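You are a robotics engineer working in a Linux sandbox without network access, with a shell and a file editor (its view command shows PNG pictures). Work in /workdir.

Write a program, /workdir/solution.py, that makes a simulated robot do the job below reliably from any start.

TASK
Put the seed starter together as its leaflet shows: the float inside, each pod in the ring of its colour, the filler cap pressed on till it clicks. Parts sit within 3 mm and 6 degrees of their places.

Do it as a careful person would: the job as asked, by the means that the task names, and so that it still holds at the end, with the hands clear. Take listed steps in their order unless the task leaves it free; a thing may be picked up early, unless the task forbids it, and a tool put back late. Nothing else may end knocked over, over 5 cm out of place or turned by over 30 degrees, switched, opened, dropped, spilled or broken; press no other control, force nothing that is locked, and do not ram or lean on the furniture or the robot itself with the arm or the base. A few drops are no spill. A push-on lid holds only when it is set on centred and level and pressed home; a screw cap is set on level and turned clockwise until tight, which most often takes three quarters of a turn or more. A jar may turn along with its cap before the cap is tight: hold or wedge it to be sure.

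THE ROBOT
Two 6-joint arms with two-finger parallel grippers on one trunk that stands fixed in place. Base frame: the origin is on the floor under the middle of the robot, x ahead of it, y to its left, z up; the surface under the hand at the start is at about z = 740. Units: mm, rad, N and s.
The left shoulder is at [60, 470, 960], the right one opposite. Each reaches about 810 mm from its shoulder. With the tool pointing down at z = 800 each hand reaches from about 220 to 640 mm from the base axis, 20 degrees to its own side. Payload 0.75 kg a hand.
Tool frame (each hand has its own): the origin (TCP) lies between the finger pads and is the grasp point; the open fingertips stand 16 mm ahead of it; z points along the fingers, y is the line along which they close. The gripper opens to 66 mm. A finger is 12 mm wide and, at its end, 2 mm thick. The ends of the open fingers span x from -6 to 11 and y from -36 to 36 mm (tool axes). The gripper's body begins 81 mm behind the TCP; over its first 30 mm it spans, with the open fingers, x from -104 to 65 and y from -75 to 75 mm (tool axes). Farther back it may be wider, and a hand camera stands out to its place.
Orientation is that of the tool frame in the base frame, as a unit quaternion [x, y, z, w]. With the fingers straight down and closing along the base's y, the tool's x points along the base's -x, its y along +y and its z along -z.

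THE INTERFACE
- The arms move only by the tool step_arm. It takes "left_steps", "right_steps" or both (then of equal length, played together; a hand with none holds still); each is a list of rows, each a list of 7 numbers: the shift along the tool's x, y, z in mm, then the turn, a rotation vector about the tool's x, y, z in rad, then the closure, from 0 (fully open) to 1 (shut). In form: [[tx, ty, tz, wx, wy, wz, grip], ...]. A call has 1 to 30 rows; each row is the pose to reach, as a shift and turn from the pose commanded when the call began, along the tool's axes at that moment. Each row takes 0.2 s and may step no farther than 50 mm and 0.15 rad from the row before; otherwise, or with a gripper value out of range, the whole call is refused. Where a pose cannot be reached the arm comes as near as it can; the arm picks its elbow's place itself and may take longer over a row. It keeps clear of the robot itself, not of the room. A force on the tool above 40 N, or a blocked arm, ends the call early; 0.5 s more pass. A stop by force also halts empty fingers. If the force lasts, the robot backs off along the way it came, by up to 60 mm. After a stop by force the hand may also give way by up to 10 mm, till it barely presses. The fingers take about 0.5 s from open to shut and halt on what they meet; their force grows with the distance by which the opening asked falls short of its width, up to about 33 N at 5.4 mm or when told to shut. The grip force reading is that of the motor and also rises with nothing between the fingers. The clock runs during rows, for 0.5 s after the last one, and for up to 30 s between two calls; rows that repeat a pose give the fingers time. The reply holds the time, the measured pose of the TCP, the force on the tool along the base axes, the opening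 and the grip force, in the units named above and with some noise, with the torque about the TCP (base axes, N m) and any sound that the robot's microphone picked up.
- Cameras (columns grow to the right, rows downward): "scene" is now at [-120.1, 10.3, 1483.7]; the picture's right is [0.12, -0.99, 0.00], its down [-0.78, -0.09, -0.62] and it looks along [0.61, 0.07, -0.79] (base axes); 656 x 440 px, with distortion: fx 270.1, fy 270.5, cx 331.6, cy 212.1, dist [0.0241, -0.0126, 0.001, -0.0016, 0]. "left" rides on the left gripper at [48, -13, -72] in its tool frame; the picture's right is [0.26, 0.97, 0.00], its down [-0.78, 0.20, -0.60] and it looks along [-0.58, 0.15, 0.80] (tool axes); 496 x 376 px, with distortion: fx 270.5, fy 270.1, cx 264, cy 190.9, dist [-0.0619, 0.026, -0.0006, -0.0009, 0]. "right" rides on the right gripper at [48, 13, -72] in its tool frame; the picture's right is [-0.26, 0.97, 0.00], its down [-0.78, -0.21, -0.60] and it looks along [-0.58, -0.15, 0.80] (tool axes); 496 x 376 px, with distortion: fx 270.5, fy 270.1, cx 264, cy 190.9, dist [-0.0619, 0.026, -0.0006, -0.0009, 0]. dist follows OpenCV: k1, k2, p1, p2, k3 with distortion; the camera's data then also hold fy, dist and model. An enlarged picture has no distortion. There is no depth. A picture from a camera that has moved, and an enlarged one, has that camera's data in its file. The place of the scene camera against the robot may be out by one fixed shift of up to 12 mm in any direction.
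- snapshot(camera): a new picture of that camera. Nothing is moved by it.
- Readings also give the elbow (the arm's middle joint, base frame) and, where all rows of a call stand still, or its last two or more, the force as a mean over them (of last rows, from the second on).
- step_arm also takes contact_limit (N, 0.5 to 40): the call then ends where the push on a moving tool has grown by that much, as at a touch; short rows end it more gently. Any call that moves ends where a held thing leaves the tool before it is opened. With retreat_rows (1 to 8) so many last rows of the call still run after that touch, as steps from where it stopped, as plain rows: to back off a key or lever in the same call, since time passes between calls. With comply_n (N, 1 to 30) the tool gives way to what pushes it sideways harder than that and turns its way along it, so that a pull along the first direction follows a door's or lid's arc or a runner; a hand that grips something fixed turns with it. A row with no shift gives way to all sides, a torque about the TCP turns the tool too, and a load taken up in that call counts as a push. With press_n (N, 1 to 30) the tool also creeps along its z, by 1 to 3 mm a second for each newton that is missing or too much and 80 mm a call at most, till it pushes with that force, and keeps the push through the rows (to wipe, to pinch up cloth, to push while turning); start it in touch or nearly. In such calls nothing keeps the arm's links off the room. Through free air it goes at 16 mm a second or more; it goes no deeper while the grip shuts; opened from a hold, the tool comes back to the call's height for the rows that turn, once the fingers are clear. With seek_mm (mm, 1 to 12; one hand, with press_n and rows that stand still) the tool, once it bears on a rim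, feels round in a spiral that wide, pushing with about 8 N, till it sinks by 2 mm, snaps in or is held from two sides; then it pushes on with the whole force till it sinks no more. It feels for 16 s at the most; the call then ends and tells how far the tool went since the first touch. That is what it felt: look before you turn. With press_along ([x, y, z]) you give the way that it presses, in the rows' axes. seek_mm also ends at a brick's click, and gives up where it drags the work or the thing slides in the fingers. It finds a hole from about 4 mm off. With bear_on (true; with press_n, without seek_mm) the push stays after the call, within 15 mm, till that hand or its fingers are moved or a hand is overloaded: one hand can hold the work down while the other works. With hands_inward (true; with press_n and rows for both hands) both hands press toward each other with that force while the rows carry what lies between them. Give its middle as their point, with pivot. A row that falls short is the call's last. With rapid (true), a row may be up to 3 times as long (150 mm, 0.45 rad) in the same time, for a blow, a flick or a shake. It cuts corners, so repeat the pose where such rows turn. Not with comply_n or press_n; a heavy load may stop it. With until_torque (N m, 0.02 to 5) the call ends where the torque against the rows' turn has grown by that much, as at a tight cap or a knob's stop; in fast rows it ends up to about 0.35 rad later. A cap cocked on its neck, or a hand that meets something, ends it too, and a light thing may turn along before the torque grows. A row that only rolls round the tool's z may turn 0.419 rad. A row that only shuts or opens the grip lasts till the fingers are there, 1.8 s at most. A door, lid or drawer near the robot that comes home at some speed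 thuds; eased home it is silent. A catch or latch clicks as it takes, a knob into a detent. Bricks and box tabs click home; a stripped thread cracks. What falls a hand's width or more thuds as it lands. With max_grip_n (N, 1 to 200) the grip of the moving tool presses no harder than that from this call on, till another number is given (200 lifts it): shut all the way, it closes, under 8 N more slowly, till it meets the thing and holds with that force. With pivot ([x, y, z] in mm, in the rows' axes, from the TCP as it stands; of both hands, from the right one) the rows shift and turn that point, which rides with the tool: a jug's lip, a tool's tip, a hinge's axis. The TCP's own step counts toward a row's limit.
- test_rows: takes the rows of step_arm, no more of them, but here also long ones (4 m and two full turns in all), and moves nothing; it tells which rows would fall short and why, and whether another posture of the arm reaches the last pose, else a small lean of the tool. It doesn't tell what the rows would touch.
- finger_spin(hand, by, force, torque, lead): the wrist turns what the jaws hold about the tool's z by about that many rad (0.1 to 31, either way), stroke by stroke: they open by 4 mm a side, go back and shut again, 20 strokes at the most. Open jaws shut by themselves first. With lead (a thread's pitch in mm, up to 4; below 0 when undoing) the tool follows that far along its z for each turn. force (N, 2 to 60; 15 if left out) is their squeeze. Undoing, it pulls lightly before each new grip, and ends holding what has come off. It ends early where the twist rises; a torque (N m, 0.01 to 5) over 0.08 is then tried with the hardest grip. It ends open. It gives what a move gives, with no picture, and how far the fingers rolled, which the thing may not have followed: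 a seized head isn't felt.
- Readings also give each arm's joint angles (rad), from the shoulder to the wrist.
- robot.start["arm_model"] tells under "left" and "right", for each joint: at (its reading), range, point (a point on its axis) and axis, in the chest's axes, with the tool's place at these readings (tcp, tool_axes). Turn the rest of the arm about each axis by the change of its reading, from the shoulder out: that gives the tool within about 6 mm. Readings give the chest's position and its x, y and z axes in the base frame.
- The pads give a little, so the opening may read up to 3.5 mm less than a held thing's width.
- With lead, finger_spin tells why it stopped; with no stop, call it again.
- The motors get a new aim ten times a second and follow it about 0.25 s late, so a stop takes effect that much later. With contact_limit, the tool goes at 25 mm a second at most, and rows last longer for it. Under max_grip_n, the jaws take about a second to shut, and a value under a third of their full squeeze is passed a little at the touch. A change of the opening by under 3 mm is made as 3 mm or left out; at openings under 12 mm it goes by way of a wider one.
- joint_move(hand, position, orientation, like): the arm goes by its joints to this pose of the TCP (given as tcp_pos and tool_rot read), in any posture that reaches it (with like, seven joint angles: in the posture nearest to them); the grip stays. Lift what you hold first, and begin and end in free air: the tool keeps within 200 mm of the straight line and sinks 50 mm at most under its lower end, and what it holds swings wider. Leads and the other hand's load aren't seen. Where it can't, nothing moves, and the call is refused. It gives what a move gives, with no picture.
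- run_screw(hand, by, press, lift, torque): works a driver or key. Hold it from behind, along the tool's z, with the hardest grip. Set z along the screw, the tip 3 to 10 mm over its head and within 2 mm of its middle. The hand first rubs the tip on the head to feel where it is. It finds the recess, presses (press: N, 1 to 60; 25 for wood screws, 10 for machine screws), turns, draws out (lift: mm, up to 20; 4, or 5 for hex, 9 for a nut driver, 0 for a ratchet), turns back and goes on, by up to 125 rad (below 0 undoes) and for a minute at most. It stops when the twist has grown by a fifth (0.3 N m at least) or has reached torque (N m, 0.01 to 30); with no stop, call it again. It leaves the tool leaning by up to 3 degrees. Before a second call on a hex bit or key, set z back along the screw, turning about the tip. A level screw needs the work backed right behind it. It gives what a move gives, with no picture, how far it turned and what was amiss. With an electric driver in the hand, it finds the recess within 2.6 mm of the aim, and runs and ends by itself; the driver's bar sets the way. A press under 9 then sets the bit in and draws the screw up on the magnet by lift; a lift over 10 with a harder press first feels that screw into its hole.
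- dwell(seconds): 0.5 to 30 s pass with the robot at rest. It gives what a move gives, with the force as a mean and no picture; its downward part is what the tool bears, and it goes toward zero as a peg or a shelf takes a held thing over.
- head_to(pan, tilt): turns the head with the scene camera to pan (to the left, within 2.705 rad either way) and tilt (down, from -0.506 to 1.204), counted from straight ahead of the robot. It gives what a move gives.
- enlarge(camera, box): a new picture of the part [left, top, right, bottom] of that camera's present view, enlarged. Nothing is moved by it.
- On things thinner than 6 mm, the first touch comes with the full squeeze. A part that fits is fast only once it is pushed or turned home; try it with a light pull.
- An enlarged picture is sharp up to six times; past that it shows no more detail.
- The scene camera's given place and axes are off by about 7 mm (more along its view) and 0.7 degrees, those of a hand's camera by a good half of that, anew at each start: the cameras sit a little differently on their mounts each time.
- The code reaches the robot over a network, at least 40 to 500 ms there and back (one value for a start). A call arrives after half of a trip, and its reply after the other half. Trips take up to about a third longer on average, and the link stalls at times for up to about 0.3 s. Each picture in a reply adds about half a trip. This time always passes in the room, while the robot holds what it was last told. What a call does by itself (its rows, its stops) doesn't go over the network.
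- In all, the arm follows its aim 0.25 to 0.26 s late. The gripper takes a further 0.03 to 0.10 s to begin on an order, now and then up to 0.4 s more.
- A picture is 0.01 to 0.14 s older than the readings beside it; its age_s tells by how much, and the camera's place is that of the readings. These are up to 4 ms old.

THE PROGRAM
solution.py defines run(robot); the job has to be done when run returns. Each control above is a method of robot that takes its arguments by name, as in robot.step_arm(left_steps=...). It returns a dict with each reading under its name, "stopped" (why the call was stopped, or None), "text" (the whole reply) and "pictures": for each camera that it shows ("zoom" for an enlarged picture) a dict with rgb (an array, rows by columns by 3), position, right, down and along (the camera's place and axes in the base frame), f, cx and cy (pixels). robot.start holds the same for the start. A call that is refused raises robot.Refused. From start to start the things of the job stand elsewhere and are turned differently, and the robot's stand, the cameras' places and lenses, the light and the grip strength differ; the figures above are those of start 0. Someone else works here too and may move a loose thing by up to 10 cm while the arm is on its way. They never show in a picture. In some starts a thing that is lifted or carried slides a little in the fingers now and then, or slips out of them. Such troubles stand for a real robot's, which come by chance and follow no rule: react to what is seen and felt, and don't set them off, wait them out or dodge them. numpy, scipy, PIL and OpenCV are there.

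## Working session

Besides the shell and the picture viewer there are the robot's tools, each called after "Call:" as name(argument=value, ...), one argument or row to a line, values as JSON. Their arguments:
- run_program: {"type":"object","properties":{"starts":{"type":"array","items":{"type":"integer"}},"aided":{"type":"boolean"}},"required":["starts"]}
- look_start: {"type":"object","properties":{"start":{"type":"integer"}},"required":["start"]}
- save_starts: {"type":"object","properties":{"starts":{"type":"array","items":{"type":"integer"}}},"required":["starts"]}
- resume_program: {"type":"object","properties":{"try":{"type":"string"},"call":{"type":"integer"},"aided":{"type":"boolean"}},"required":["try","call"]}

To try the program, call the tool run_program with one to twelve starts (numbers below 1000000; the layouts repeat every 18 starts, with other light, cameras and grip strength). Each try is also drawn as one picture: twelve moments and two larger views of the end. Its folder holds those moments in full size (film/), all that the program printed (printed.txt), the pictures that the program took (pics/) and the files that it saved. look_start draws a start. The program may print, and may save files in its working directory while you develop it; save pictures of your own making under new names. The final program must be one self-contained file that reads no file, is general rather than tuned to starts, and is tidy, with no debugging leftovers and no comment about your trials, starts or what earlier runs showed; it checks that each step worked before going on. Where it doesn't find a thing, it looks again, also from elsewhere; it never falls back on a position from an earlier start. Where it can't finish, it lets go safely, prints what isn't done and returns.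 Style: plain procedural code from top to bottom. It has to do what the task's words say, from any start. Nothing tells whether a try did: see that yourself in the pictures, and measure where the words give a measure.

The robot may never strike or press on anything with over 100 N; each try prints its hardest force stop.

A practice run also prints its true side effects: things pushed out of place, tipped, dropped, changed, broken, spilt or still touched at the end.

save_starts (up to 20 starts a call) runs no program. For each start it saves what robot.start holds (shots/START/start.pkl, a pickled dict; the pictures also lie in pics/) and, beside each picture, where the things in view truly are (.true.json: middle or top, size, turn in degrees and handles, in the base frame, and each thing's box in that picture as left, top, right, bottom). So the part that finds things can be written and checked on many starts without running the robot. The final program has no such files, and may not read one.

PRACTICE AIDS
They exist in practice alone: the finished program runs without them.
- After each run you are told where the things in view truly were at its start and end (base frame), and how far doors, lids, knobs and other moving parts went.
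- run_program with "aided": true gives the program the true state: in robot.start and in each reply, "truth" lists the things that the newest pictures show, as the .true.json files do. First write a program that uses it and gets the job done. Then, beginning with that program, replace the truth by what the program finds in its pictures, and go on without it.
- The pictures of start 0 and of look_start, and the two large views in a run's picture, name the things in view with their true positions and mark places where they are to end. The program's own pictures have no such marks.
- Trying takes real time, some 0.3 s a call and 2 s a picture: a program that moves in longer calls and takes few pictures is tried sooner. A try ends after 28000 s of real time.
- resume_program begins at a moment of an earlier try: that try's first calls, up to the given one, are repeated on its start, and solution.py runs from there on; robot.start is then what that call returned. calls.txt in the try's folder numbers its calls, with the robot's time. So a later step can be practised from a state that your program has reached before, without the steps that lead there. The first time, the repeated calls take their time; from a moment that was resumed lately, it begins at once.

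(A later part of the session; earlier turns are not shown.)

```bash
cd /workdir; cat src/50_views.py; sed -n 1,230p src/60_world.py
```

```text
# ---------------------------------------------------------------- taking pictures

SCENE = dict(level=False)
PARK = np.array([0, 0.1, 1.5, 0, 1.45, 0])


def cover_arms(view, own=None):
    """Marks what the grippers and arms hide."""
    cover = np.zeros(view["image"].shape[:2], np.uint8)
    cube = np.array([(x, y, z) for x in (-1, 1) for y in (-1, 1) for z in (-1, 1)])
    for hand in HANDS:
        held = ARM[hand]["held"]
        gap = ARM[hand]["how"]["width"] if held else ARM[hand]["gap"]
        pieces = [apply(tool(hand), piece) for piece in gripper_pieces(gap)[:2 if hand == own else None]]
        if own is None:
            q = ARM[hand]["q"]
            links = [SHOULDER[hand], SHOULDER[hand] + rz(q[0]) @ ry(q[1]) @ UPPER_ARM, apply(tool(hand), (0, 0, -HAND))]
            pieces += [np.vstack([a + 35 * cube, b + 35 * cube]) for a, b in zip(links, links[1:])]
        for piece in pieces:
            local = apply(inv(view["T"]), piece)
            if local[:, 2].min() > 3:
                pixels = to_pixels(view, local)
                cv2.fillConvexPoly(cover, cv2.convexHull(np.round(pixels).astype(np.int32)), 1)
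    view["cover"] = cv2.dilate(cover, np.ones((7, 7), np.uint8))
    return view


def scene_box(robot, centre, width):
    """An enlarged picture of the scene camera, round a pixel of its whole picture."""
    size = np.array(SCENE["whole"]["image"].shape[1::-1])
    half = size * np.clip(width / size[0], 1 / 6, 1) / 2
    centre = np.clip(centre, half, size - half)
    box = [int(value) for value in (*(centre - half), *(centre + half))]
    view = make_view(robot.enlarge(camera="scene", box=box)["pictures"]["zoom"])
    view["T"] = SCENE["fix"] @ view["T"]
    return cover_arms(view)


def zoom(robot, point, span=300):
    """An enlarged picture of the scene camera, span mm wide, round a point."""
    whole = SCENE["whole"]
    return scene_box(robot, project(whole, point), span * whole["f"][0] / apply(inv(whole["T"]), point)[2])


def flattened(views):
    """Pictures from one eye, redrawn as one picture of the table, as if the camera looked straight down."""
    eye = views[0]["T"][:3, 3]
    x, y = np.meshgrid(980 - np.arange(840.0), 680 - np.arange(1360.0), indexing="ij")
    ground = np.stack([x, y, np.full(x.shape, TABLE)], axis=-1).reshape(-1, 3)
    image, hidden, best = np.zeros(x.shape + (3,), np.float32), np.ones(x.shape, np.uint8), np.zeros(x.shape)
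    for view in views:
        pixels = project(view, ground).reshape(x.shape + (2,))
        margin = np.minimum(pixels, np.array(view["image"].shape[1::-1]) - 1 - pixels).min(axis=-1)
        better = margin > best
        image[better] = sample(view["image"], pixels)[better]
        hidden[better] = sample(view["cover"], pixels)[better]
        best = np.maximum(best, margin)
    return dict(T=pose(eye, [[0, -1, 0], [-1, 0, 0], [0, 0, -1]]), f=np.full(2, eye[2] - TABLE), dist=[0] * 5,
                centre=np.array([680 - eye[1], 980 - eye[0]]), image=image, cover=hidden)


def overview(robot):
    """The whole table, from six enlarged pictures of the scene camera."""
    corners = project(SCENE["whole"], [(190, 560, TABLE), (190, -560, TABLE), (980, 0, TABLE)])
    low, size = corners.min(axis=0), np.ptp(corners, axis=0)
    return flattened([scene_box(robot, low + size * (column / 6, row), 0.36 * size[0])
                      for row in (0.26, 0.74) for column in (1, 3, 5)])


def hand_view(robot, hand):
    view = make_view(robot.snapshot(camera=hand)["pictures"][hand])
    view["T"] = tool(hand) @ ARM[hand]["mount"]
    return cover_arms(view, hand)


def find_mount(robot, hand):
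    """Finds how the hand's camera sits on the gripper, from the edges of the open fingers. The lightest of all
    pictures so far is kept for each pixel, so that only the fingers stay dark."""
    view = make_view(robot.snapshot(camera=hand)["pictures"][hand])
    view["image"] = ARM[hand]["backdrop"] = np.maximum(view["image"], ARM[hand]["backdrop"])
    view["T"] = inv(ARM[hand]["read"]) @ view["T"]
    fingers = [(finger_edges(ARM[hand]["gap"]), pose())]
    edges = edges_in_view(view, fingers, pose(), pitch=10)
    _, normals = edge_pixels(view, pose(), edges)
    shifts = np.stack(np.meshgrid(*[np.arange(-16, 17, 2.0)] * 3), axis=-1).reshape(-1, 1, 3)
    pixels = project(view, (edges[0] + shifts).reshape(-1, 3)).reshape(len(shifts), -1, 2)
    light = np.clip(cv2.GaussianBlur(view["image"].max(axis=-1), (0, 0), 1.5), 30, 130) / 100
    score = (sample(light, pixels + 4 * normals) - sample(light, pixels - 4 * normals)).mean(axis=1)
    best = max((fit(view, fingers, pose(shift[0]), [5, 5, 5, 0.4, 0.4, 0.4], spreads=(6, 4, 3, 2, 1, 1))
                for shift in shifts[np.argsort(-score)[:8]]), key=lambda found: found["share"])
    ARM[hand]["mount"] = inv(best["T"]) @ view["T"]
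    note("mount", hand, best["share"], best["strength"], difference(best["T"], pose()) / DEGREES)  #D
    return best["share"] > 0.95


def go_to_joints(robot, hand, stations):
    """Goes through the given joint angles at travelling speed."""
    stations = np.array([ARM[hand]["q"], *stations])
    fine = np.vstack([np.linspace(a, b, 12)[:-1] for a, b in zip(stations, stations[1:])] + [stations[-1]])
    tips = np.array([forward(hand, q)[:3, 3] for q in fine])
    rows = np.maximum(np.linalg.norm(np.diff(tips, axis=0), axis=1) / 34,
                      np.abs(np.diff(fine, axis=0) / [1, 1, 1, 1.3, 1.3, 1.3]).max(axis=1) / 0.075)
    rows = np.r_[0, np.cumsum(rows + 1e-6)]
    marks = eased(int(rows[-1]) + 2) * rows[-1]
    follow(robot, hand, np.stack([np.interp(marks, rows, column) for column in fine.T], axis=1))


def begin(robot):
    """Opens the hands, parks the arms and gets to know the hands' cameras."""
    for hand in HANDS:
        ARM[hand] = dict(errors=np.zeros(18), spread=np.diag(ERRORS ** 2), base=pose(), tip=pose(), shift=np.zeros(3),
                         twist=np.eye(3), lag=JOINT_LAG.copy(), held=None, backdrop=0, clicked=False, sightings=0)
        ARM[hand]["seen at"] = pose()
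    take_in(robot.start)
    for hand, inward in zip(HANDS, (-1, 1)):
        take_command(robot, hand)
        set_jaws(robot, hand, 66)
        find_mount(robot, hand)
        for turn in (0, 0.3, 0.6):
            go_to_joints(robot, hand, [PARK + (inward * turn, 0, 0, 0, 0, 0)])
            if find_mount(robot, hand):
                break
        if turn:
            go_to_joints(robot, hand, [PARK])

# ---------------------------------------------------------------- where the things are

THINGS = []
KIT = [("tank", None), ("deck", None), ("lamp", None), ("tray", None), ("post", None), ("float", None), ("cap", None),
       *[("pod", colour) for colour in COLOURS * 2], *[("dome", None)] * 6]
ROUND = ("float", "cap", "pod", "dome")
SEEN = dict(tank=0.5, deck=0.55, lamp=0.55, tray=0.7, post=0.68, float=0.55, cap=0.55, pod=0.5, dome=0.55)
STANDING = [10, 10, 0.7, 0.4, 0.4, 4]
LOOSE = [8, 8, 5, 8, 8, 10]
AREA = ((200, 780), (-560, 560))


def one(kind):
    return next(thing for thing in THINGS if thing["kind"] == kind)


def name_of(thing):
    return f"{thing['colour']} pod" if thing["kind"] == "pod" else thing["kind"]


def known(*but):
    return [thing for thing in THINGS if thing["T"] is not None and not any(thing is other for other in but)]


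def shapes(things, frame=np.eye(4)):
    return [(thing["shape"], inv(frame) @ thing["T"]) for thing in things]


def joined(group):
    """One shape of several."""
    return [dict(piece, frame=T @ piece["frame"]) for shape, T in group for piece in shape]


def load_of(base):
    """A thing with all that sits in or on it."""
    return [base] + [part for thing in THINGS if thing["on"] is base for part in load_of(thing)]


def assembly():
    return load_of(one("tank"))


def places(thing):
    """The free places of a part in the seed starter: (the thing that takes it, its pose there)."""
    kind, tank, deck, post = thing["kind"], one("tank"), one("deck"), one("post")
    spots = []
    if kind in ("float", "deck", "post"):
        spots = [(tank, {"float": (40, -100, 8), "deck": (0, 0, 77), "post": (104, 0, 40)}[kind])]
    elif kind == "cap" and deck["on"]:
        spots = [(deck, (-36, -100, 6.3))]
    elif kind == "pod" and deck["on"]:
        spots = [(deck, (x, y, -39.6)) for (x, y), colour in zip(RINGS, deck["colour"]) if colour == thing["colour"]]
    elif kind == "dome":
        spots = [(pod, (0, 0, 59)) for pod in known() if pod["kind"] == "pod" and pod["on"]]
    elif kind == "lamp" and post["on"]:
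        spots = [(post, (-104, 0, 180))]
    spots = [(base, base["T"] @ pose(spot)) for base, spot in spots]
    taken = [other["T"][:3, 3] for other in known(thing) if other["kind"] == kind]
    return [(base, T) for base, T in spots if all(norm(T[:3, 3] - p) > 20 for p in taken)]


def distance(points, things):
    """The least distance of points from the rough bodies of things."""
    least = np.inf
    for thing in things:
        x, y, z = apply(inv(thing["T"]), points).T
        for cx, cy, hx, hy, r, low, high in BULK[thing["kind"]]:
            dx, dy = np.abs(x - cx) - hx + r, np.abs(y - cy) - hy + r
            side = np.hypot(np.maximum(dx, 0), np.maximum(dy, 0)) + np.minimum(np.maximum(dx, dy), 0) - r
            up = np.maximum(low - z, z - high)
            least = min(least, np.where((side > 0) & (up > 0), np.hypot(side, up), np.maximum(side, up)).min())
    return least


@cache
def skin(kind):
    """Points all over the rough body of a kind of thing."""
    points = []
    for x, y, hx, hy, r, low, high in BULK[kind]:
        base, way = outline(np.array([hx - r, hy - r], float), r, 12)
        for z in np.linspace(low, high, int((high - low) / 15) + 2):
            points += [np.c_[base + way * r + (x, y), np.full(len(way), z)], [(x, y, z)]]
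        grid = np.mgrid[-1:1:(hx // 10 + 1) * 1j, -1:1:(hy // 10 + 1) * 1j].reshape(2, -1).T
        points.append(np.c_[grid * (hx - r, hy - r) + (x, y), np.full(len(grid), low)])
    return np.vstack(points)


def edge_maps(view, colour):
    """Two maps at a third of the size that tell the direction of edges of a colour."""
    if colour not in view.setdefault("maps", {}):
        small = cv2.resize(view["image"], None, fx=1 / 3, fy=1 / 3, interpolation=cv2.INTER_AREA)
        value = np.log(small + 15) / 0.4 if colour == "any" else likeness(small, colour)[..., None]
        gy, gx = np.gradient(np.atleast_3d(cv2.GaussianBlur(value.astype(np.float32), (0, 0), 0.9)), axis=(0, 1))
        size = (np.sqrt(np.mean(gx * gx + gy * gy, axis=-1)) + 0.05) / view.get("news", 1)
        if colour == "any":
            view["maps"][colour] = [np.mean(m, axis=-1) / size ** 2 for m in (gx * gx - gy * gy, 2 * gx * gy)]
        else:
            view["maps"][colour] = [-g[..., 0] / size for g in (gx, gy)]
    return view["maps"][colour]


def likely_poses(view, shape, attitudes, cell, area):
    """Searches a flattened picture for a shape in the given attitudes (poses over the origin), cell by cell of
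    an area. Gives (score, pose) for each likely pose."""
    found = []
    blank = dict(view, cover=None)
    counts = [max(1, round((high - low) / cell)) for low, high in area]
    half = np.array([(high - low) / count / 2 for (low, high), count in zip(area, counts)])
    for index in np.ndindex(*counts):
        middle = np.array(area)[:, 0] + (2 * np.array(index) + 1) * half
        for attitude in attitudes:
            T = shifted(attitude, (*middle, 0))
            edges = edges_in_view(blank, [(shape, pose())], T)
            if len(edges[0]) < 12:
                continue
            pixels, normals = edge_pixels(view, T, edges)
            level = apply(T, edges[0])[:, 2].mean()
            scale = view["f"][0] / (view["T"][2, 3] - level) / 3
            reach = (half[::-1] * scale).astype(int) + 2
            spots = np.round((pixels - 1) / 3).astype(int)
            low, high = spots.min(axis=0), spots.max(axis=0) + 1
            score = 0
            for colour in set(edges[3]):
                pick = edges[3] == colour
                nx, ny = normals[pick].T
                weights = (nx * nx - ny * ny, 2 * nx * ny) if colour == "any" else (nx, ny)
                for image, weight in zip(edge_maps(view, colour), weights):
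                    stamp = np.zeros((high - low)[::-1], np.float32)
                    np.add.at(stamp, tuple((spots[pick] - low).T[::-1]), weight / len(spots))
                    patch = cv2.getRectSubPix(image, tuple(map(int, high - low + 2 * reach)),
                                              tuple(map(float, (low + high - 1) / 2)))
                    score = score + cv2.matchTemplate(patch, stamp, cv2.TM_CCORR)
            for row, column in np.argwhere((score >= cv2.dilate(score, np.ones((9, 9)))) & (score > 0.15)):
                found.append((score[row, column] * len(spots) ** 0.5,
                              shifted(T, np.r_[reach[::-1] - (row, column), 0] / scale)))
    return found


def ranked(options):
    return [option for _, option in sorted(options, key=lambda pair: -pair[0])]


def fit_thing(view, thing, T, sigma, search=0.0):
    group, others = [(thing["shape"], pose())], shapes(known(thing))
    found = fit_from_afar(view, group, T, sigma, others, search) if search else fit(view, group, T, sigma, others)
    found["good"] = found["share"] > SEEN[thing["kind"]] and found["count"] > 10
    if found["good"] and "news" in view:
        pixels = project(view, apply(found["T"], edges_in_view(view, group, found["T"], others)[0]))
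        found["news"] = sample(view["news"], (pixels[:, None] - 1) / 3).mean() if len(pixels) else 0
        found["strength"] *= found["news"]
    return found


def middle_of(kind, T):
    return apply(T, skin(kind).mean(axis=0))


def hidden(view, thing, T):
    """The share of a thing at T that other things would hide."""
    points = apply(T, skin(thing["kind"]))
    return crossed(points, view["T"][:3, 3] - points, shapes(known(thing))).mean()


def vacant(view, thing, T, within):
    """Whether a thing can be at T: no other fills that room, but for those that it sits within, and none of its
    own kind shows at that place of the picture."""
    kind, eye = thing["kind"], view["T"][:3, 3]
    ray = unit(middle_of(kind, T) - eye)
    return distance(apply(T, skin(kind)), known(thing, *within)) > -9 and all(
        norm(np.cross(middle_of(kind, other["T"]) - eye, ray)) > 14 for other in known(thing) if other["kind"] == kind)


def unlike(T, poses):
    return all(norm(difference(T, other) / DEGREES) > 9 for other in poses)


def best_fit(view, thing, guesses, sigma, search, tries=6, within=()):
    """The best good fit of a thing, or None, from the first few guesses that are vacant."""
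    results, tried = [], []
    for T in guesses:
        if len(tried) < tries and unlike(T, tried) and vacant(view, thing, T, within):
            tried.append(T)
            found = fit_thing(view, thing, T, sigma, search)
            if found["good"] and unlike(found["T"], thing["disproved"]) and vacant(view, thing, found["T"], within):
                results.append(found)
                if found["share"] > 0.85 and tries < 10:
                    break
    return max(results, key=weight_of, default=None)


def read_rings(view):
    """Reads the colours of the deck's rings."""
    deck = one("deck")
    turn = np.linspace(0, 2 * np.pi, 40)
    circles = np.array([np.c_[x + 24 * np.cos(turn), y + 24 * np.sin(turn), np.full(40, 6)] for x, y in RINGS])
    rgb = sample(view["image"], project(view, apply(deck["T"], circles.reshape(-1, 3))).reshape(6, 40, 2))
    votes = np.array([likeness(rgb, colour).mean(axis=1) for colour in COLOURS * 2])
    deck["colour"] = [COLOURS[k % 3] for k in linear_sum_assignment(-votes.T)[1]]
    deck["shape"] = shape_of("deck", deck["colour"], bool(deck["on"]))
    note("rings", deck["colour"])  #D


def level_scene(robot, things):
    """Corrects the scene camera's given pose, so that things which stand on the table come out level on it."""
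    eye = SCENE["whole"]["T"][:3, 3]
    sure, pull = np.diag(1 / (np.array([7, 7, 8, 0.7, 0.7, 0.7]) * DEGREES) ** 2), np.zeros(6)
    for thing in things:
        view = zoom(robot, thing["T"][:3, 3] + (0, 0, 30), 380)
        found = fit_thing(view, thing, thing["T"], [9, 9, 9, 1, 1, 2], 6)
        if found["good"]:
            thing["T"] = found["T"]
            effect = np.eye(6)
            effect[:3, 3:] = np.cross(np.eye(3), found["T"][:3, 3] - eye).T
            level = pose((*found["T"][:2, 3], TABLE), rz(yaw_of(found["T"])))
            weight = effect[2:5].T @ np.linalg.inv(np.linalg.inv(found["sure"])[2:5, 2:5])
            sure += weight @ effect[2:5]
            pull += weight @ difference(level, found["T"])[2:5]
    step = np.linalg.solve(sure, pull)
    SCENE.update(fix=nudged(pose(eye), step) @ pose(-eye), level=True)
    SCENE["whole"]["T"] = SCENE["fix"] @ SCENE["whole"]["T"]
    for thing in known():
        thing["T"] = SCENE["fix"] @ thing["T"]
    note("level", step / DEGREES)  #D


def standing(kind, level=TABLE, widest=180):
    turns = np.radians([0] if kind in ROUND else np.arange(-widest, widest, 3))
    return [pose((0, 0, level), rz(turn)) for turn in turns]
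```

```bash
cd /workdir; sed -n 231,421p src/60_world.py; cat src/70_moves.py | sed -n 1,140p
```

```text
def lying(kind, level, turns):
    return [pose((0, 0, level + height), rz(turn) @ ry(np.radians(tip)) @ rz(np.radians(roll)))
            for tip, roll, height in FALLS.get(kind, []) for turn in (turns if tip < 180 else [0])]


def seek_standing(view, thing, area, cell):
    """Looks for a thing in the tray, then upright on the table. A full tray is known by its pods."""
    kind, tray, looks, found = thing["kind"], one("tray"), thing["shape"], None
    if kind == "tray" and not any(pod["handled"] for pod in THINGS if pod["kind"] == "pod"):
        looks = looks + joined([(shape_of("pod", "any"), pose(hole)) for hole in TRAY_HOLES["pod"]])
    if kind in TRAY_HOLES and tray["T"] is not None:
        holes = [tray["T"] @ pose(hole) for hole in TRAY_HOLES[kind]]
        found = best_fit(view, thing, holes, [3, 3, 1, 1, 1, 1], 4, 6, [tray])
    for widest in [180] if kind in ROUND else [48, 180] if kind != "post" else []:
        if not found:
            guesses = ranked(likely_poses(view, looks, standing(kind, widest=widest), cell, area))
            guesses = (T for T in guesses if distance(apply(T, [(0, 0, 2)]), known(thing)) > 0)
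            found = best_fit(view, thing, guesses, STANDING if SCENE["level"] else [10, 10, 10, 1, 1, 4], 5,
                             6 if kind in ROUND else 9)
    return found


def with_news(view, before):
    """A flattened picture with a map, at a third of its size, of how new its edges are: little where they belong to
    known things, or where an earlier picture from the same eye showed them."""
    now, then = [np.log(cv2.resize(v["image"], None, fx=1 / 3, fy=1 / 3, interpolation=cv2.INTER_AREA) + 15)
                 for v in (view, before or view)]
    change = cv2.dilate(np.abs(now - then - np.median(now - then, axis=(0, 1))).max(axis=-1), np.ones((3, 3)))
    news = np.clip(change / 0.25, 0.2, 1) if before and norm(view["T"] - before["T"]) < 1 else np.ones_like(change)
    for pixel in project(view, edges_in_view(view, shapes(known()), pose(), pitch=2)[0]):
        cv2.circle(news, tuple(map(round, (pixel - 1) / 3)), 1, 0.2, -1)
    return dict(view, maps={}, news=news)


def seek_fallen(view, thing, area, cell):
    """Looks for a part in any way that it may have come to rest: on the table, on other things, or askew at
    its seat."""
    kind, grounds, guesses = thing["kind"], [(TABLE, area)], []
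    for other in known(thing, *in_hands()):
        corners = apply(other["T"], skin(other["kind"]))
        grounds += [(other["T"][2, 3] + top, np.c_[corners.min(axis=0), corners.max(axis=0)][:2])
                    for top in TOPS.get(other["kind"], ())]
    turns = np.radians(np.arange(0, 360, 10 if kind in ROUND else 4))
    for level, area in grounds:
        guesses += likely_poses(view, thing["shape"], standing(kind, level) + lying(kind, level, turns), cell, area)
    found = best_fit(view, thing, ranked(guesses), LOOSE, 5, 20)
    results = [found if found and found["news"] > 0.45 else None]
    for base, place in places(thing):
        if norm(place[:3, 3] - thing["last"]) < 60:
            askew = [place @ pose(R=rz(turn)) @ pose((aside, 0, 4), ry(tilt)) @ pose(R=rz(-turn))
                     for turn in np.arange(0, 6.2, 0.78) for aside, tilt in ((5, -0.2), (16, 0.4))]
            results.append(best_fit(view, thing, askew, LOOSE, 5, 16, assembly()))
    found = max(results, key=weight_of)
    if found and hidden(view, thing, found["T"]) > 0.4:
        thing["last"] = middle_of(kind, found["T"])
        return None
    note("fallen?", found and (found["T"][:3, 3], found["share"], found["count"], found["news"]))  #D
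    return found if found and found["count"] > 18 else None


def seek(view, thing, area=AREA):
    """Looks for a thing where it belongs, then standing, then fallen. Tells whether it was found."""
    kind = thing["kind"]
    for base, place in places(thing) if thing["handled"] else []:
        found = best_fit(view, thing, [place], [1.5, 1.5, 1, 1, 1, 1], 0, within=assembly())
        if found and norm(difference(found["T"], place)[:3]) < 3:
            thing.update(T=place, on=base, shape=shape_of(kind, thing["colour"], seated=True))
            return True
    view, cell = with_news(view, thing["before"]), (view["T"][2, 3] - TABLE) / (3 if kind in ROUND else 0.6)
    found, fallen = seek_standing(view, thing, area, cell), None
    doubtful = not found or thing["handled"] and (found["share"] < 0.8 or found["count"] < 20)
    if doubtful and thing["before"] and kind not in ("tank", "tray"):
        fallen = seek_fallen(view, thing, area, cell)
    thing["fallen"] = weight_of(fallen) > 1.1 * weight_of(found)
    found = fallen if thing["fallen"] else found
    if found:
        thing["T"] = found["T"]
        note("found", name_of(thing), found["T"][:3, 3], found["T"][:3, 2], np.degrees(yaw_of(found["T"])), found["share"], found["count"], found["strength"], thing["fallen"])  #D
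    return bool(found)


def best_attitude(view, thing, tilts, search):
    """The best fit of a fallen part in a close picture, tried from the given tilts off its supposed attitude."""
    kind = thing["kind"]
    middle = pose(middle_of(kind, pose()))
    swings = [tilt * rz(turn)[0] for tilt in np.radians(tilts) for turn in np.arange(0, 6.2, 0.78) if kind in ROUND]
    guesses = [thing["T"] @ middle @ pose(R=rot(swing)) @ inv(middle) for swing in [np.zeros(3), *swings]]
    best = fit_thing(view, thing, thing["T"], LOOSE, search)
    if best["share"] < 0.85:
        best = max((fit_thing(view, thing, T, LOOSE, search) for T in guesses), key=weight_of)
    note("attitude", name_of(thing), best["T"][:3, 3], best["T"][:3, 2], best["share"], best["visible"])  #D
    return best


def examine(robot, thing):
    """Looks closely at how a fallen part lies."""
    view = zoom(robot, middle_of(thing["kind"], thing["T"]), 300)
    found = best_attitude(view, thing, (25, 50, 90, 130, 170), 6)
    if found["good"] and found["count"] > 40:
        thing["T"] = found["T"]
    keep_picture(view)  #D


def forget(thing):
    """Takes it that a thing is no longer where it was."""
    thing.update(last=thing["T"][:3, 3], before=SCENE["overview"], T=None, on=None, searches=0, disproved=[],
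                 shape=shape_of(thing["kind"], thing["colour"]))


def disprove(thing):
    """Takes it that a thing was seen wrongly, so that it is not found in the same pose again for a while."""
    thing.update(disproved=[*thing["disproved"][-2:], thing["T"]], T=None, misses=0)


def first_survey(robot, pan):
    """Finds the tank and the deck, levels the scene camera by them, and then finds the rest."""
    THINGS[:] = [dict(kind=kind, colour=colour, shape=shape_of(kind, colour), T=None, on=None, handled=False,
                      fallen=False, last=MIDDLE, before=None, searches=0, misses=0, disproved=[]) for kind, colour in KIT]
    take_in(robot.head_to(pan=pan, tilt=0.85))
    SCENE.update(whole=make_view(robot.snapshot(camera="scene")["pictures"]["scene"]), fix=pose())
    view = overview(robot)
    if not (seek(view, one("tank")) and seek(view, one("deck"))):
        raise Setback("the tank or the deck is not seen")
    level_scene(robot, known())
    view["T"] = SCENE["fix"] @ view["T"]
    read_rings(view)
    for thing in THINGS:
        if thing["T"] is None:
            seek(view, thing)
    SCENE["overview"] = view


def move_along(things, motion):
    for thing in things:
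        thing["T"] = motion @ thing["T"]


def refit_assembly(view, search, margin):
    """Finds the tank, with what is in it, near its last place. It counts as moved if that fits better by a margin."""
    parts, T = assembly(), one("tank")["T"]
    group, others = shapes(parts, T), shapes(known(*parts))
    found = still = fit(view, group, T, [0.3, 0.3, 0.1, 0.05, 0.05, 0.1], others, spreads=(1,))
    if still["share"] < 0.8:
        moved = fit_from_afar(view, group, T, [10, 10, 0.3, 0.1, 0.1, 4], others, search)
        found = moved if weight_of(moved) > margin * weight_of(still) else still
        note("assembly", difference(moved["T"], T) / DEGREES, still["share"], moved["share"], weight_of(moved) / (weight_of(still) + 1e-3), found is moved)  #D
    if found["share"] > 0.35:
        move_along(parts, found["T"] @ inv(T))
    return found["share"] > 0.35


def seek_assembly(view):
    """Looks all over the table for the tank with what is in it."""
    parts, frame = assembly(), one("tank")["T"]
    group = shapes(parts, frame)
    whole = dict(one("tank"), shape=joined(group), before=SCENE["overview"])
    for part in parts:
        part["T"] = None
    found = seek(view, whole)
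    for part, (_, T) in zip(parts, group):
        part["T"] = whole["T"] @ T
    return found


def in_hands():
    return [ARM[hand]["held"] for hand in HANDS if ARM[hand]["held"]]


def survey(robot):
    """Checks that everything is where it was, and looks for what is not."""
    view = overview(robot)
    if not refit_assembly(view, 15, 1.05) and not seek_assembly(view):
        raise Setback("the tank is not seen")
    for thing in assembly()[1:]:
        if len(load_of(thing)) == 1 and not (thing["kind"] == "float" and one("deck")["on"]):
            found = fit_thing(view, thing, thing["T"], [1, 1, 0.5, 0.5, 0.5, 1])
            if found["share"] < 0.4 and found["visible"] > 20:
                note("lost from its seat", name_of(thing), found["share"])  #D
                forget(thing)
    for thing in known(*assembly(), *in_hands()):
        found = fit_thing(view, thing, thing["T"], [2, 2, 0.5, 0.5, 0.5, 1])
        if found["good"]:
            thing["T"] = found["T"]
        elif found["visible"] > 14 and found["share"] < 0.85 * SEEN[thing["kind"]]:
            note("lost", name_of(thing), found["share"])  #D
            forget(thing)
    for thing in THINGS:
        if thing["T"] is None:
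            seek(view, thing)
    SCENE["overview"] = view


# ---------------------------------------------------------------- moving clear of things

PINCH = np.array([3.5, 0, 12])  # where the fingertips meet a thing, in the tool's frame


def hand_points(gap):
    """Points all over a gripper, in the tool's frame."""
    along = np.linspace(0, 1, 7)[:, None, None, None]
    points = np.vstack([(piece + along * (piece[:, None] - piece)).reshape(-1, 3) for piece in gripper_pieces(gap)])
    cells = np.round(points / np.where(points[:, 2:] > -40, 4, 12))
    return points[np.unique(np.c_[cells, points[:, 2] > -40], axis=0, return_index=True)[1]]


def clearance(points, T, things):
    """How far points that ride with the tool at T stay from the things, the table and the robot's own plate."""
    points = apply(T, points)
    near = [thing for thing in things if norm(thing["T"][:2, 3] - T[:2, 3]) < (260 if thing["kind"] in ROUND else 400)]
    return min(distance(points, near), points[:, 2].min() - TABLE,
               np.maximum(points[:, 0] - 175, points[:, 2] - 836).min())


def raised(hand, T, height):
    """The pose lifted to a height, and drawn in toward the shoulder as far as the arm's reach needs."""
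    T = shifted(T, (0, 0, max(height - T[2, 3], 0)))
    inward = unit((SHOULDER[hand] - T[:3, 3]) * (1, 1, 0))
    return min((shifted(T, inward * way) for way in range(0, 240, 15)), key=lambda P: max(strain(hand, P), 0.98))


def travel(robot, hand, goal):
    """Takes the tool to a true pose, by the lowest way that keeps it and its load clear."""
    arm = ARM[hand]
    if norm(goal[:3, 3] - tool(hand)[:3, 3]) > 120:
        arm.update(shift=np.zeros(3), twist=np.eye(3))
    start, points, things = tool(hand), hand_points(arm["gap"]), known(arm["held"])
    if arm["held"]:
        points = np.vstack([points, apply(arm["hold"], skin(arm["held"]["kind"]))])
    ends = [(T[:3, 3], clearance(points, T, things)) for T in (start, goal)]
    routes = []
    for height in np.arange(min(start[2, 3], goal[2, 3]), 1160, 30):
        stations = [joints(hand, T)[0] for T in (start, raised(hand, start, height), raised(hand, goal, height), goal)]
        spare = 0
        for a, b in zip(stations, stations[1:]):
            for q in np.linspace(a, b, int(np.abs(b - a).max() / 0.04) + 2)[1:]:
                T = true_pose(hand, forward(hand, q))
                need = min(25, *[room - 2 + 0.3 * norm(T[:3, 3] - end) for end, room in ends])
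                spare = min(spare, clearance(points, T, things) - need)
        routes.append((spare, stations[1:]))
        if spare > -3:
            break
    spare, stations = max(routes, key=lambda route: route[0])
    note("travel", hand, goal[:3, 3], "height", height, "spare", spare, [round(room) for _, room in ends])  #D
    go_to_joints(robot, hand, stations)


def parked(hand):
    return np.abs(ARM[hand]["q"] - PARK).max() < 0.08


def park(robot, hand):
    if not parked(hand):
        travel(robot, hand, true_pose(hand, forward(hand, PARK)))


def vantages(hand, point, headings, leans, ways, up=0.0):
    """Tool poses from which its camera shows a point, so far up from the middle of its picture: (how far, pose)."""
    points, found = hand_points(66), []
    for heading, lean, way in product(headings, leans, ways):
        R = rz(heading) @ ry(-np.radians(lean)) @ np.diag([-1, 1, -1])
        T = pose(point, R) @ pose(-apply(ARM[hand]["mount"], (0, -up * way, way)))
        if strain(hand, T) < 0.9 and clearance(points, T, known(*in_hands())) > 30:
            found.append((way - lean, T))
    return [T for _, T in sorted(found, key=lambda option: option[0])]


def watch(robot, hand, point, busy):
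    """Brings a free hand to where its camera shows a point from the side, well off the busy points."""
    points, busy = hand_points(66), cKDTree(busy)
    for T in vantages(hand, point, [-np.sign(SHOULDER[hand][1]) * np.pi / 2], (10, 20, 30), range(170, 330, 20)):
        if busy.query(apply(T, points))[0].min() > 45:
            ARM[hand]["grip"] = 0.0
            return travel(robot, hand, T)


def look_over(robot, hand, point, leans=(0, 15, 30)):
    """Brings a free hand to where its camera shows the table round a point. Tells whether it could."""
    heading = np.arctan2(*(point - SHOULDER[hand])[1::-1])
    options = [T for T in vantages(hand, point, [heading], leans, range(260, 460, 30), 0.3) if T[2, 3] > TABLE + 160]
    if options:
        ARM[hand]["grip"] = 0.0
        travel(robot, hand, options[0])
    return bool(options)


# ---------------------------------------------------------------- looking from the hand


def locate(robot, hand):
    """Takes a picture with the hand's camera, and corrects the tool's pose by the known things in it."""
    view, held, T = hand_view(robot, hand), ARM[hand]["held"], tool(hand)
    centre, sigma = pose(apply(T, (0, 0, 20))), doubt(hand)
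    group, others = shapes(known(held), centre), shapes([held] if held else [])
    shift, turn = max(sigma[0], 2.5), np.radians(max(sigma[3], 0.8))
    results = []
    for search, rise, roll in ((0, 0, 0), (1, 0, 0), (0, 1.3, 0), (0, -1.3, 0), (1, 0, 1.3), (1, 0, -1.3), (1, 0, 2.6),
                               (1, 0, -2.6)):
        guess = nudged(centre, np.r_[0, 0, rise * shift, T[:3, 2] * roll * turn])
        found = fit(view, group, guess, sigma, others, search * 2.5 * np.hypot(shift, 300 * turn),
                    (min(2 * shift, 10), 5, 4, 3, 2, 2))
        surprise = norm(difference(found["T"], centre) / np.repeat([shift, turn], 3))
        results.append((found["share"] * found["strength"] * (1 - 0.01 * surprise ** 2), found))
        if found["share"] > 0.75 and found["count"] > 100 * len(results) ** 0.5 or found["visible"] < 30:
            break
    best = max(results, key=lambda result: result[0])[1]
    note("locate", len(results), sigma[2:4], difference(centre, best["T"]) / DEGREES, best["share"], best["count"])  #D
    view["score"] = best
    if best["share"] > 0.55 and best["count"] > 50:
        correct(hand, centre @ inv(best["T"]) @ T)
        ARM[hand]["seen at"] = shifted(ARM[hand]["read"], (0, 0, min(15 * sigma[0], 50)))
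        view["T"] = tool(hand) @ ARM[hand]["mount"]
    return view


def surplus(scores, share):
    """How many more edge points agree than a share of them."""
    return sum((score["share"] - share) * score["visible"] for score in scores)


def sighted(hand, motion, scores):
    """Corrects a tool's pose by what its camera showed, and learns from it if the fit was a clear one."""
    T = motion @ tool(hand)
    if sum(score["count"] for score in scores) > 100 and surplus(scores, 0.62) > 0:
        learn(hand, T)
    correct(hand, T)


def get_bearings(robot, hand):
    """Learns an arm's errors from well above the table, before it comes near anything."""
    large = [thing["T"][:3, 3] for thing in known() if thing["kind"] in ("tank", "deck", "tray", "lamp")]
```

```bash
cd /workdir; sed -n 141,290p src/70_moves.py; sed -n 1,200p src/80_job.py
```

```text
    large.sort(key=lambda point: norm(point - SHOULDER[hand]))
    for point, leans in zip(large * 2, [(0, 10), (30, 20)] * 3):
        if ARM[hand]["sightings"] < 3 and look_over(robot, hand, point, leans):
            view = locate(robot, hand)
            sighted(hand, pose(), [view["score"]])
            keep_picture(view, hand)  #D
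    park(robot, hand)
    if not ARM[hand]["sightings"]:
        raise Setback(f"the {hand} hand's camera does not show the things as it should")


def search_by_hand(robot, thing):
    """Looks for a lost part from the hands, at a few more places each time, beginning where it last was."""
    grid = [np.array([x, y, TABLE]) for x in (280, 460, 640) for y in range(-450, 451, 180)]
    points = [np.r_[thing["last"][:2], TABLE], *sorted(grid, key=lambda point: norm(point - thing["last"]))]
    for _ in range(4):
        point = points[thing["searches"] % len(points)]
        thing["searches"] += 1
        hand = min(HANDS, key=lambda hand: norm(point - SHOULDER[hand]))
        if look_over(robot, hand, point):
            view = locate(robot, hand)
            keep_picture(view, hand)  #D
            park(robot, hand)
            if seek(flattened([view]), thing, point[:2, None] + (-150, 150)):
                return
    thing["disproved"] = thing["disproved"][1:]


def motions(steps, centre):
    return [nudged(centre, step) @ inv(centre) for step in steps]


def look_at(robot, hand, thing):
    """Finds a standing thing and the tool against each other."""
    view = locate(robot, hand)
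    parts = assembly() if thing["kind"] == "tank" else [thing]
    centre, rest = thing["T"], known(*parts)
    found = fit(view, shapes(parts, centre), centre, [3, 3, 2, 1, 1, 1], shapes(rest))
    if thing["fallen"]:
        found = best_attitude(view, thing, (25, 50), 15)
    elif found["share"] < 0.6:
        moved = fit_from_afar(view, shapes(parts, centre), centre, [8, 8, 1, 0.5, 0.5, 3], shapes(rest), 12)
        found = max(found, moved, key=weight_of)
    sure = LOOSE if thing["fallen"] else [4, 4, 1, 0.5, 0.5, 2]
    sights = [(view, shapes(parts, centre), shapes(rest), (-1, 1), 3),
              (view, shapes(rest, centre), shapes(parts), (-1, 0), 3)]
    beliefs = [belief_of(doubt(hand), tool(hand), centre), belief_of(sure, centre, centre)]
    steps, _, scores = adjust(sights, centre, beliefs, [np.zeros(6), difference(found["T"], centre)], (2.5, 2, 1.5, 1.5))
    note("look_at", name_of(thing), *(steps / DEGREES), [(round(s["share"], 2), s["count"]) for s in scores])  #D
    keep_picture(view, hand)  #D
    if scores[0]["share"] < 0.45:
        thing["misses"] += 1
        if thing["kind"] != "tank" and (thing["fallen"] or thing["misses"] > 1):
            disprove(thing)
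        raise Setback(f"the {name_of(thing)} is not where it was")
    tool_motion, motion = motions(steps, centre)
    sighted(hand, tool_motion, scores)
    move_along(parts, motion)
    keep_picture(view, hand)  #D


# How far the parts that carry others may have moved unseen (3 x mm, 3 x degrees).
PLAY = dict(tank=[0.5, 0.5, 0.2, 0.1, 0.1, 0.2], deck=[1, 1, 0.3, 0.1, 0.1, 0.4], pod=[1, 1, 0.4, 0.7, 0.7, 0.1],
            post=[0.5, 0.5, 1, 0.6, 0.6, 1])


SLIDE = np.array([3, 1, 3, 2, 5, 2])  # how a held thing may slide and swing between the fingers


def slide_seen(view, thing, grip):
    """The step by which a held thing has slid or swung between the fingers, if their camera clearly shows one."""
    centre = thing["T"]
    sight, belief = (view, shapes([thing], centre), (), [1], np.inf), belief_of(SLIDE, grip, centre)
    results = []
    for guess in [None, *product((0,), (0, -5), (0, 8, -8, 16, -16)), *product((0,), (-10, -15, 5, 10), (0,)),
                  (0, 0, 25), (0, 0, -25), (-5, 0, 0), (5, 0, 0)]:
        along, rise, swing = guess or (0, 0, 0)
        start = nudged(grip, np.r_[grip[:3, 0] * along + (0, 0, rise), grip[:3, 1] * np.radians(swing)])
        steps, _, (score,) = adjust([sight], centre, [belief], [difference(start @ inv(grip) @ centre, centre)],
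                                    (5, 3, 2, 1.5, 1) if guess else (2, 1.5, 1))
        evidence = score["visible"] * (score["strength"] - 0.1) * (1 - 0.004 * steps[0] @ belief @ steps[0])
        if not guess or score["share"] > 0.5:
            results.append((evidence * (1 if guess else 1.5), steps[0]))
        if not guess and score["share"] > 0.7:
            break
    note("  slides", [round(r[0]) for r in results])  #D
    return max(results, key=lambda result: result[0])[1]


def check_hold(hand, view):
    """Sees how the held thing lies between the fingers."""
    arm = ARM[hand]
    arm["held"]["T"] = nudged(arm["held"]["T"], slide_seen(view, arm["held"], tool(hand) @ pose(PINCH)))
    arm["hold"] = inv(tool(hand)) @ arm["held"]["T"]


def layers(base):
    """The things that carry one another from the tank up to base, each with all that moves only as it does."""
    found, above = [], []
    while base:
        found.insert(0, [part for part in load_of(base) if not any(part is other for other in above)])
        base, above = base["on"], load_of(base)
    return found


def observe(robot, hand, thing, base):
    """Finds a part, held or just let go, the tool and the part's base against each other: from that hand, from the
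    head, and from the other hand if it is watching."""
    arm, helper, groups = ARM[hand], OTHER[hand], layers(base)
    held = arm["held"] is thing
    scene = zoom(robot, (thing["T"][:3, 3] + one("tank")["T"][:3, 3] + (0, 0, 80)) / 2, 440)
    if not refit_assembly(scene, 10, 1.6):
        raise Setback("the tank is not where it was")
    by_tool, by_slide, by_helper, *by_play = np.eye(3 + len(groups))
    by_group = np.cumsum(by_play, axis=0)
    eyes = [(locate(robot, hand), by_tool), (scene, 0)]
    if not parked(helper):
        eyes.append((locate(robot, helper), by_helper))
    if held:
        check_hold(hand, eyes[0][0])
    grip, centre = tool(hand) @ pose(PINCH), thing["T"]
    beliefs = [belief_of(doubt(hand), grip, centre),
               belief_of(0.6 * SLIDE, grip, centre) if held else belief_of([2, 2, 2, 3, 3, 2], centre, centre),
               belief_of(doubt(helper), tool(helper), centre),
               *[belief_of(PLAY[group[0]["kind"]], group[0]["T"], centre) for group in groups]]
    sights = [(view, shapes([thing], centre), shapes(known(thing)), held * by_tool + by_slide - eye_moves, widest)
              for (view, eye_moves), widest in zip(eyes, (2 if held else 6, 5, 8))]
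    sights += [(view, shapes(group, centre), shapes(known(*group)), moves - eye_moves, widest)
               for group, moves in zip(groups, by_group) for (view, eye_moves), widest in zip(eyes, (3, 2, 4))]
    steps, _, scores = adjust(sights, centre, beliefs, np.zeros((len(beliefs), 6)), WIDE)
    note("observe", *(steps[[0, 1, -1]] / DEGREES), [(round(s["share"], 2), s["count"]) for s in scores])  #D
    keep_picture(eyes[0][0], hand), keep_picture(scene)  #D
    bearings = [scores[len(eyes) + k::len(eyes)] for k in range(len(eyes))]
    if max(score["share"] * (score["count"] > 8) for score in scores[:len(eyes)]) < 0.4:
        raise Setback(f"the {name_of(thing)} is not seen where it should be")
    if surplus(bearings[0], 0.45) < -30:
        raise Setback(f"the {hand} hand's camera does not show the tank as it should")
    tool_motion, slide, helper_motion = motions(steps[:3], centre)
    thing["T"] = slide @ centre
    arm["hold"] = inv(tool(hand)) @ thing["T"]
    sighted(hand, tool_motion, bearings[0])
    if not parked(helper):
        sighted(helper, helper_motion, bearings[2])
        keep_picture(eyes[2][0], helper)  #D
    for group, motion in zip(groups, motions(by_group @ steps, centre)):
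        move_along(group, motion)
    keep_picture(eyes[0][0], hand), keep_picture(scene)  #D


# ---------------------------------------------------------------- taking a part

ANY_SIDE = range(-180, 180, 10)
BACK = 60  # how far behind a grasp the tool stops to look


def way(point, width, spare, sides, leans, force=200):
    """Where the fingers take a part, how wide it is there and how much wider they open, from which sides and
    how far leaning (degrees), and how hard (N)."""
    return dict(point=point, width=width, open=width + spare, sides=sides, leans=range(leans[0], leans[1] + 1, 5),
                force=force)


# The ways to take each part, the best first. The steep ones are for a part that has fallen over.
WAYS = {
    "tank": [way((-80.5, 0, 70), 9, 25, (-90, 90), (0, 35)), way((108, 0, 62), 47, 16, (0,), (0, 15))],
    "float": [way((0, 0, 82), 12, 22, ANY_SIDE, (0, 30)), way((0, 0, 50), 12, 22, ANY_SIDE, (35, 120))],
    "deck": [way((0, 0, 15), 13, 21, (-90, 90), (0, 25)), way((0, 0, 17), 13, 21, (-90, 90), (30, 45))],
    "cap": [way((0, 0, 9.5), 40, 18, ANY_SIDE, (0, 15)), way((0, 0, 10), 40, 18, ANY_SIDE, (20, 120))],
    "pod": [way((0, 0, 54.5), 44, 14, ANY_SIDE, (0, 40), 14), way((0, 0, 52), 44, 18, ANY_SIDE, (45, 120), 14)],
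    "dome": [way((0, 0, 11), 43, 14, ANY_SIDE, (0, 30), 9), way((0, 0, 12), 43, 16, ANY_SIDE, (35, 180), 9)],
    "post": [way((0, 0, height), width, 22, sides, leans) for width, sides in ((22, (0, 180)), (16, (-90, 90)))
             for height, leans in ((145, (20, 45)), (120, (40, 130)), (50, (70, 130)), (100, (-120, -60)))],
    "lamp": [way((50, 0, 11), 28, 20, (0,), (0, 30)), way((68, 0, 11), 28, 20, (0, 180), (0, 55))],
}


def grasp_of(how, side, lean):
    """The tool's pose in a part's frame."""
    R = rz(np.radians(side)) @ ry(-np.radians(lean)) @ np.diag([-1, 1, -1])
    return pose(how["point"], R) @ pose(-PINCH)


def open_hand(how):
    """Points of the hand as it opens for a part, but for the very tips, which may go near the ground."""
    return np.minimum(hand_points(how["open"]), (np.inf, np.inf, 7))


def merit(hand, T, lift, points, things):
    """How good a tool pose is to come to, to leave and to lift from; below 0 it will not do."""
    effort = max(strain(hand, P) for P in (T, T @ pose((0, 0, -BACK)), shifted(T, (0, 0, lift))))
    if effort >= 1:
        return -effort
    room = min(clearance(points, T @ pose((0, 0, -back)), things) for back in (0, 25))
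    return min(room - 2, 8) * (1 - 0.7 * effort ** 2) if room > 2 else room - 3


def plan(thing, place, start=None):
    """The best way to take a thing to a place, or None: the hand, the way, the tool's pose on the thing, and the
    thing's pose, for which a turn counts that leaves its looks the same."""
    kind, others, start = thing["kind"], known(thing), thing["T"] if start is None else start
    lifts = (0, 0) if kind == "tank" else (35, SEATS[kind]["depth"] + 25)
    options = []
    for how in WAYS[kind]:
        points = open_hand(how)
        for hand, lean in product(HANDS, how["leans"]):
            grasps = [grasp_of(how, side, lean) for side in how["sides"]]
            taking = np.array([merit(hand, start @ grasp, lifts[0], points, others) for grasp in grasps])
            if taking.max() < 0:
                continue
            leaving = np.array([merit(hand, place @ grasp, lifts[1], points, others) for grasp in grasps])
            alike = kind in ROUND or kind == "post" and thing["fallen"]
            a, b = (taking.argmax(), leaving.argmax()) if alike else [np.minimum(taking, leaving).argmax()] * 2
            if min(taking[a], leaving[b]) > 0:
                options.append((min(taking[a], leaving[b]) * (1 - abs(lean) / 200) + 0.1 * (taking[a] + leaving[b]),
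                                dict(hand=hand, how=how, grasp=grasps[b], start=start @ grasps[a] @ inv(grasps[b]))))
        if options:
            best = ranked(options)[0]
            note("plan", name_of(thing), start[:3, 3], place[:3, 3], max(o[0] for o in options), best["hand"], WAYS[kind].index(how), np.degrees(np.pi - lean_of(best["grasp"])))  #D
            return best
    return None


def still_holds(hand):
    width = ARM[hand]["how"]["width"]
    return ARM[hand]["gap"] > width - max(4.5, 0.2 * width)


def take(robot, thing, hand, how, grasp, start, goal=None):
    """Goes to a thing, looks at it from near by, and shuts the fingers on it."""
    arm, thing["T"] = ARM[hand], start
    arm.update(how=how, grip=1 - how["open"] / 66)
    travel(robot, hand, thing["T"] @ grasp @ pose((0, 0, -BACK)))
    look_at(robot, hand, thing)
    if merit(hand, thing["T"] @ grasp, 0, open_hand(how), known(thing)) < -4:
        raise Setback(f"the {name_of(thing)} has to be taken in another way")
    glide(robot, hand, thing["T"] @ grasp @ pose((0, 0, -25)))
    look_at(robot, hand, thing)
    settle(robot, hand, thing["T"] @ grasp @ pose((0, 0, -25)), PINCH, [2.5, 2.5, 5, 2, 2, 2], 3)
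    glide(robot, hand, thing["T"] @ grasp, 10)
    for _ in range(3):
        look_at(robot, hand, thing)
        way_left = norm(difference(thing["T"] @ grasp, tool(hand))[:3])
        settle(robot, hand, thing["T"] @ grasp, PINCH, [1.5, 1.5, 1.3, 1.5, 1.5, 1.5], 5)
        if way_left < 6:
            break
    thing["handled"] = True
    set_jaws(robot, hand, 0, how["force"])
    note("shut", name_of(thing), arm["gap"], DEV["log"][-1][2][hand + "_gripper_force"])  #D
    if not still_holds(hand) or arm["gap"] > how["width"] + 4:
        raise Setback(f"the fingers missed the {name_of(thing)}")
    hold = inv(tool(hand)) @ thing["T"]
    arm.update(held=thing, hold=shifted(hold, (0, -apply(hold, how["point"])[1], 0)), goal=goal, origin=thing["T"],
               tries=0)
    keep_picture(hand_view(robot, hand), hand)  #D


def lift(robot, hand, height):
    """Lifts the held thing straight up, and checks that it came along."""
    glide(robot, hand, shifted(tool(hand), (0, 0, height)), 12)
    if not still_holds(hand):
        raise Setback(f"the {name_of(ARM[hand]['held'])} slipped out of the fingers")


def release(robot, hand):
    """Opens the fingers and draws the hand back."""
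    arm = ARM[hand]
    arm["held"]["fallen"] = lean_of(arm["held"]["T"]) > 0.5
    arm["held"] = None
    set_jaws(robot, hand, min(arm["gap"] + 16, 66))
    glide(robot, hand, tool(hand) @ pose((0, 0, -BACK)), 15)


# ---------------------------------------------------------------- setting a part in its place


def misfit(thing, place):
    """How far the leading point of a part is from its place: sideways and upward in mm, and turned in degrees."""
    tip, relative = pose(SEATS[thing["kind"]]["tip"]), inv(place) @ thing["T"]
    step = difference(relative @ tip, tip)
    return norm(step[:2]), step[2], np.degrees(lean_of(relative) if thing["kind"] in ROUND else norm(step[3:]))


def height_over(thing, place):
    return misfit(thing, place)[1]


def aim(hand, place, height):
    """The tool's pose that holds its part at a height over a place."""
    return shifted(place, (0, 0, height)) @ inv(ARM[hand]["hold"])


# For each part: how high over its seat it may first touch something and where it begins to enter, how finely it is
# lined up there (3 x mm, 3 x degrees), the point that leads, and how hard it is pushed home (N).
SEATS = {
    "float": dict(depth=16, entry=16, leeway=[1.0, 1.0, 2.5, 1.5, 1.5, 3], tip=(0, 0, 0), push=3),
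    "deck": dict(depth=31, entry=8, leeway=[0.9, 0.9, 2.5, 0.8, 0.8, 0.35], tip=(0, 0, 0), push=5),
    "cap": dict(depth=11, entry=11, leeway=[0.9, 0.9, 2.5, 2.5, 2.5, 3], tip=(0, 0, 0), push=2),
    "pod": dict(depth=46, entry=46, leeway=[2.0, 2.0, 3.0, 2.5, 2.5, 3], tip=(0, 0, 10), push=3),
    "dome": dict(depth=18, entry=8, leeway=[1.0, 1.0, 2.5, 2.5, 2.5, 3], tip=(0, 0, 0), push=3),
    "post": dict(depth=37, entry=37, leeway=[0.9, 0.9, 2.5, 0.8, 0.8, 1.5], tip=(0, 0, 0), push=2),
    "lamp": dict(depth=26, entry=26, leeway=[0.8, 0.8, 2.5, 1.0, 1.0, 1.0], tip=(104, 0, 0), push=3),
}


def check_swing(hand):
    """Gives up a hold in which a part has swung too far, so that it is taken anew."""
    arm = ARM[hand]
    swing = norm(difference(arm["hold"], arm["carried"])[3:])
    if arm["held"]["kind"] != "post" and swing > np.radians(7):
        arm["goal"] = None
        raise Setback(f"the {name_of(arm['held'])} has swung in the fingers")


def line_up(robot, hand, base, spot):
    """Brings the held part to just over its entry, till the cameras show it in line with its seat."""
    arm = ARM[hand]
    seat = SEATS[arm["held"]["kind"]]
    height, leeway = seat["entry"] + 5, np.array(seat["leeway"])
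    for attempt in range(6):
        check_swing(hand)
        goal, tip = aim(hand, base["T"] @ spot, height), apply(arm["hold"], seat["tip"])
        if norm(difference(goal, tool(hand)) / DEGREES) > 5:
            glide(robot, hand, goal, 10)
        settle(robot, hand, goal, tip, leeway, 5)
        observe(robot, hand, arm["held"], base)
        miss = difference(aim(hand, base["T"] @ spot, height) @ pose(tip), tool(hand) @ pose(tip)) / DEGREES
        note("lined", miss)  #D
        if max(norm(miss[:2]) / leeway[0], *np.abs(miss[2:] / leeway[2:])) < (1.4 if attempt < 3 else 2.5):
            return
    raise Setback(f"the {name_of(arm['held'])} cannot be lined up with its seat")


def wiggle(robot, hand, place, radius, push):
    """Rubs the held part round on what it rests on, pressing lightly."""
    arm = ARM[hand]
    height = max(height_over(arm["held"], place) - 1, 0)
    turns = np.linspace(0, 4 * np.pi, 18)
    sizes = radius * np.minimum(1, np.minimum(turns + 0.5, 4 * np.pi - turns) / 2)
    path = [joints(hand, shifted(aim(hand, place, height), (r * np.cos(a), r * np.sin(a), 0)))[0]
            for a, r in zip(turns, sizes)]
    follow(robot, hand, path, push, apply(arm["hold"], SEATS[arm["held"]["kind"]]["tip"]))


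def best_turn(hand, place):
    """A place for the held part, turned so that the hand has the most room there: (merit, place)."""
    thing = ARM[hand]["held"]
    kind, points = thing["kind"], open_hand(ARM[hand]["how"])
```

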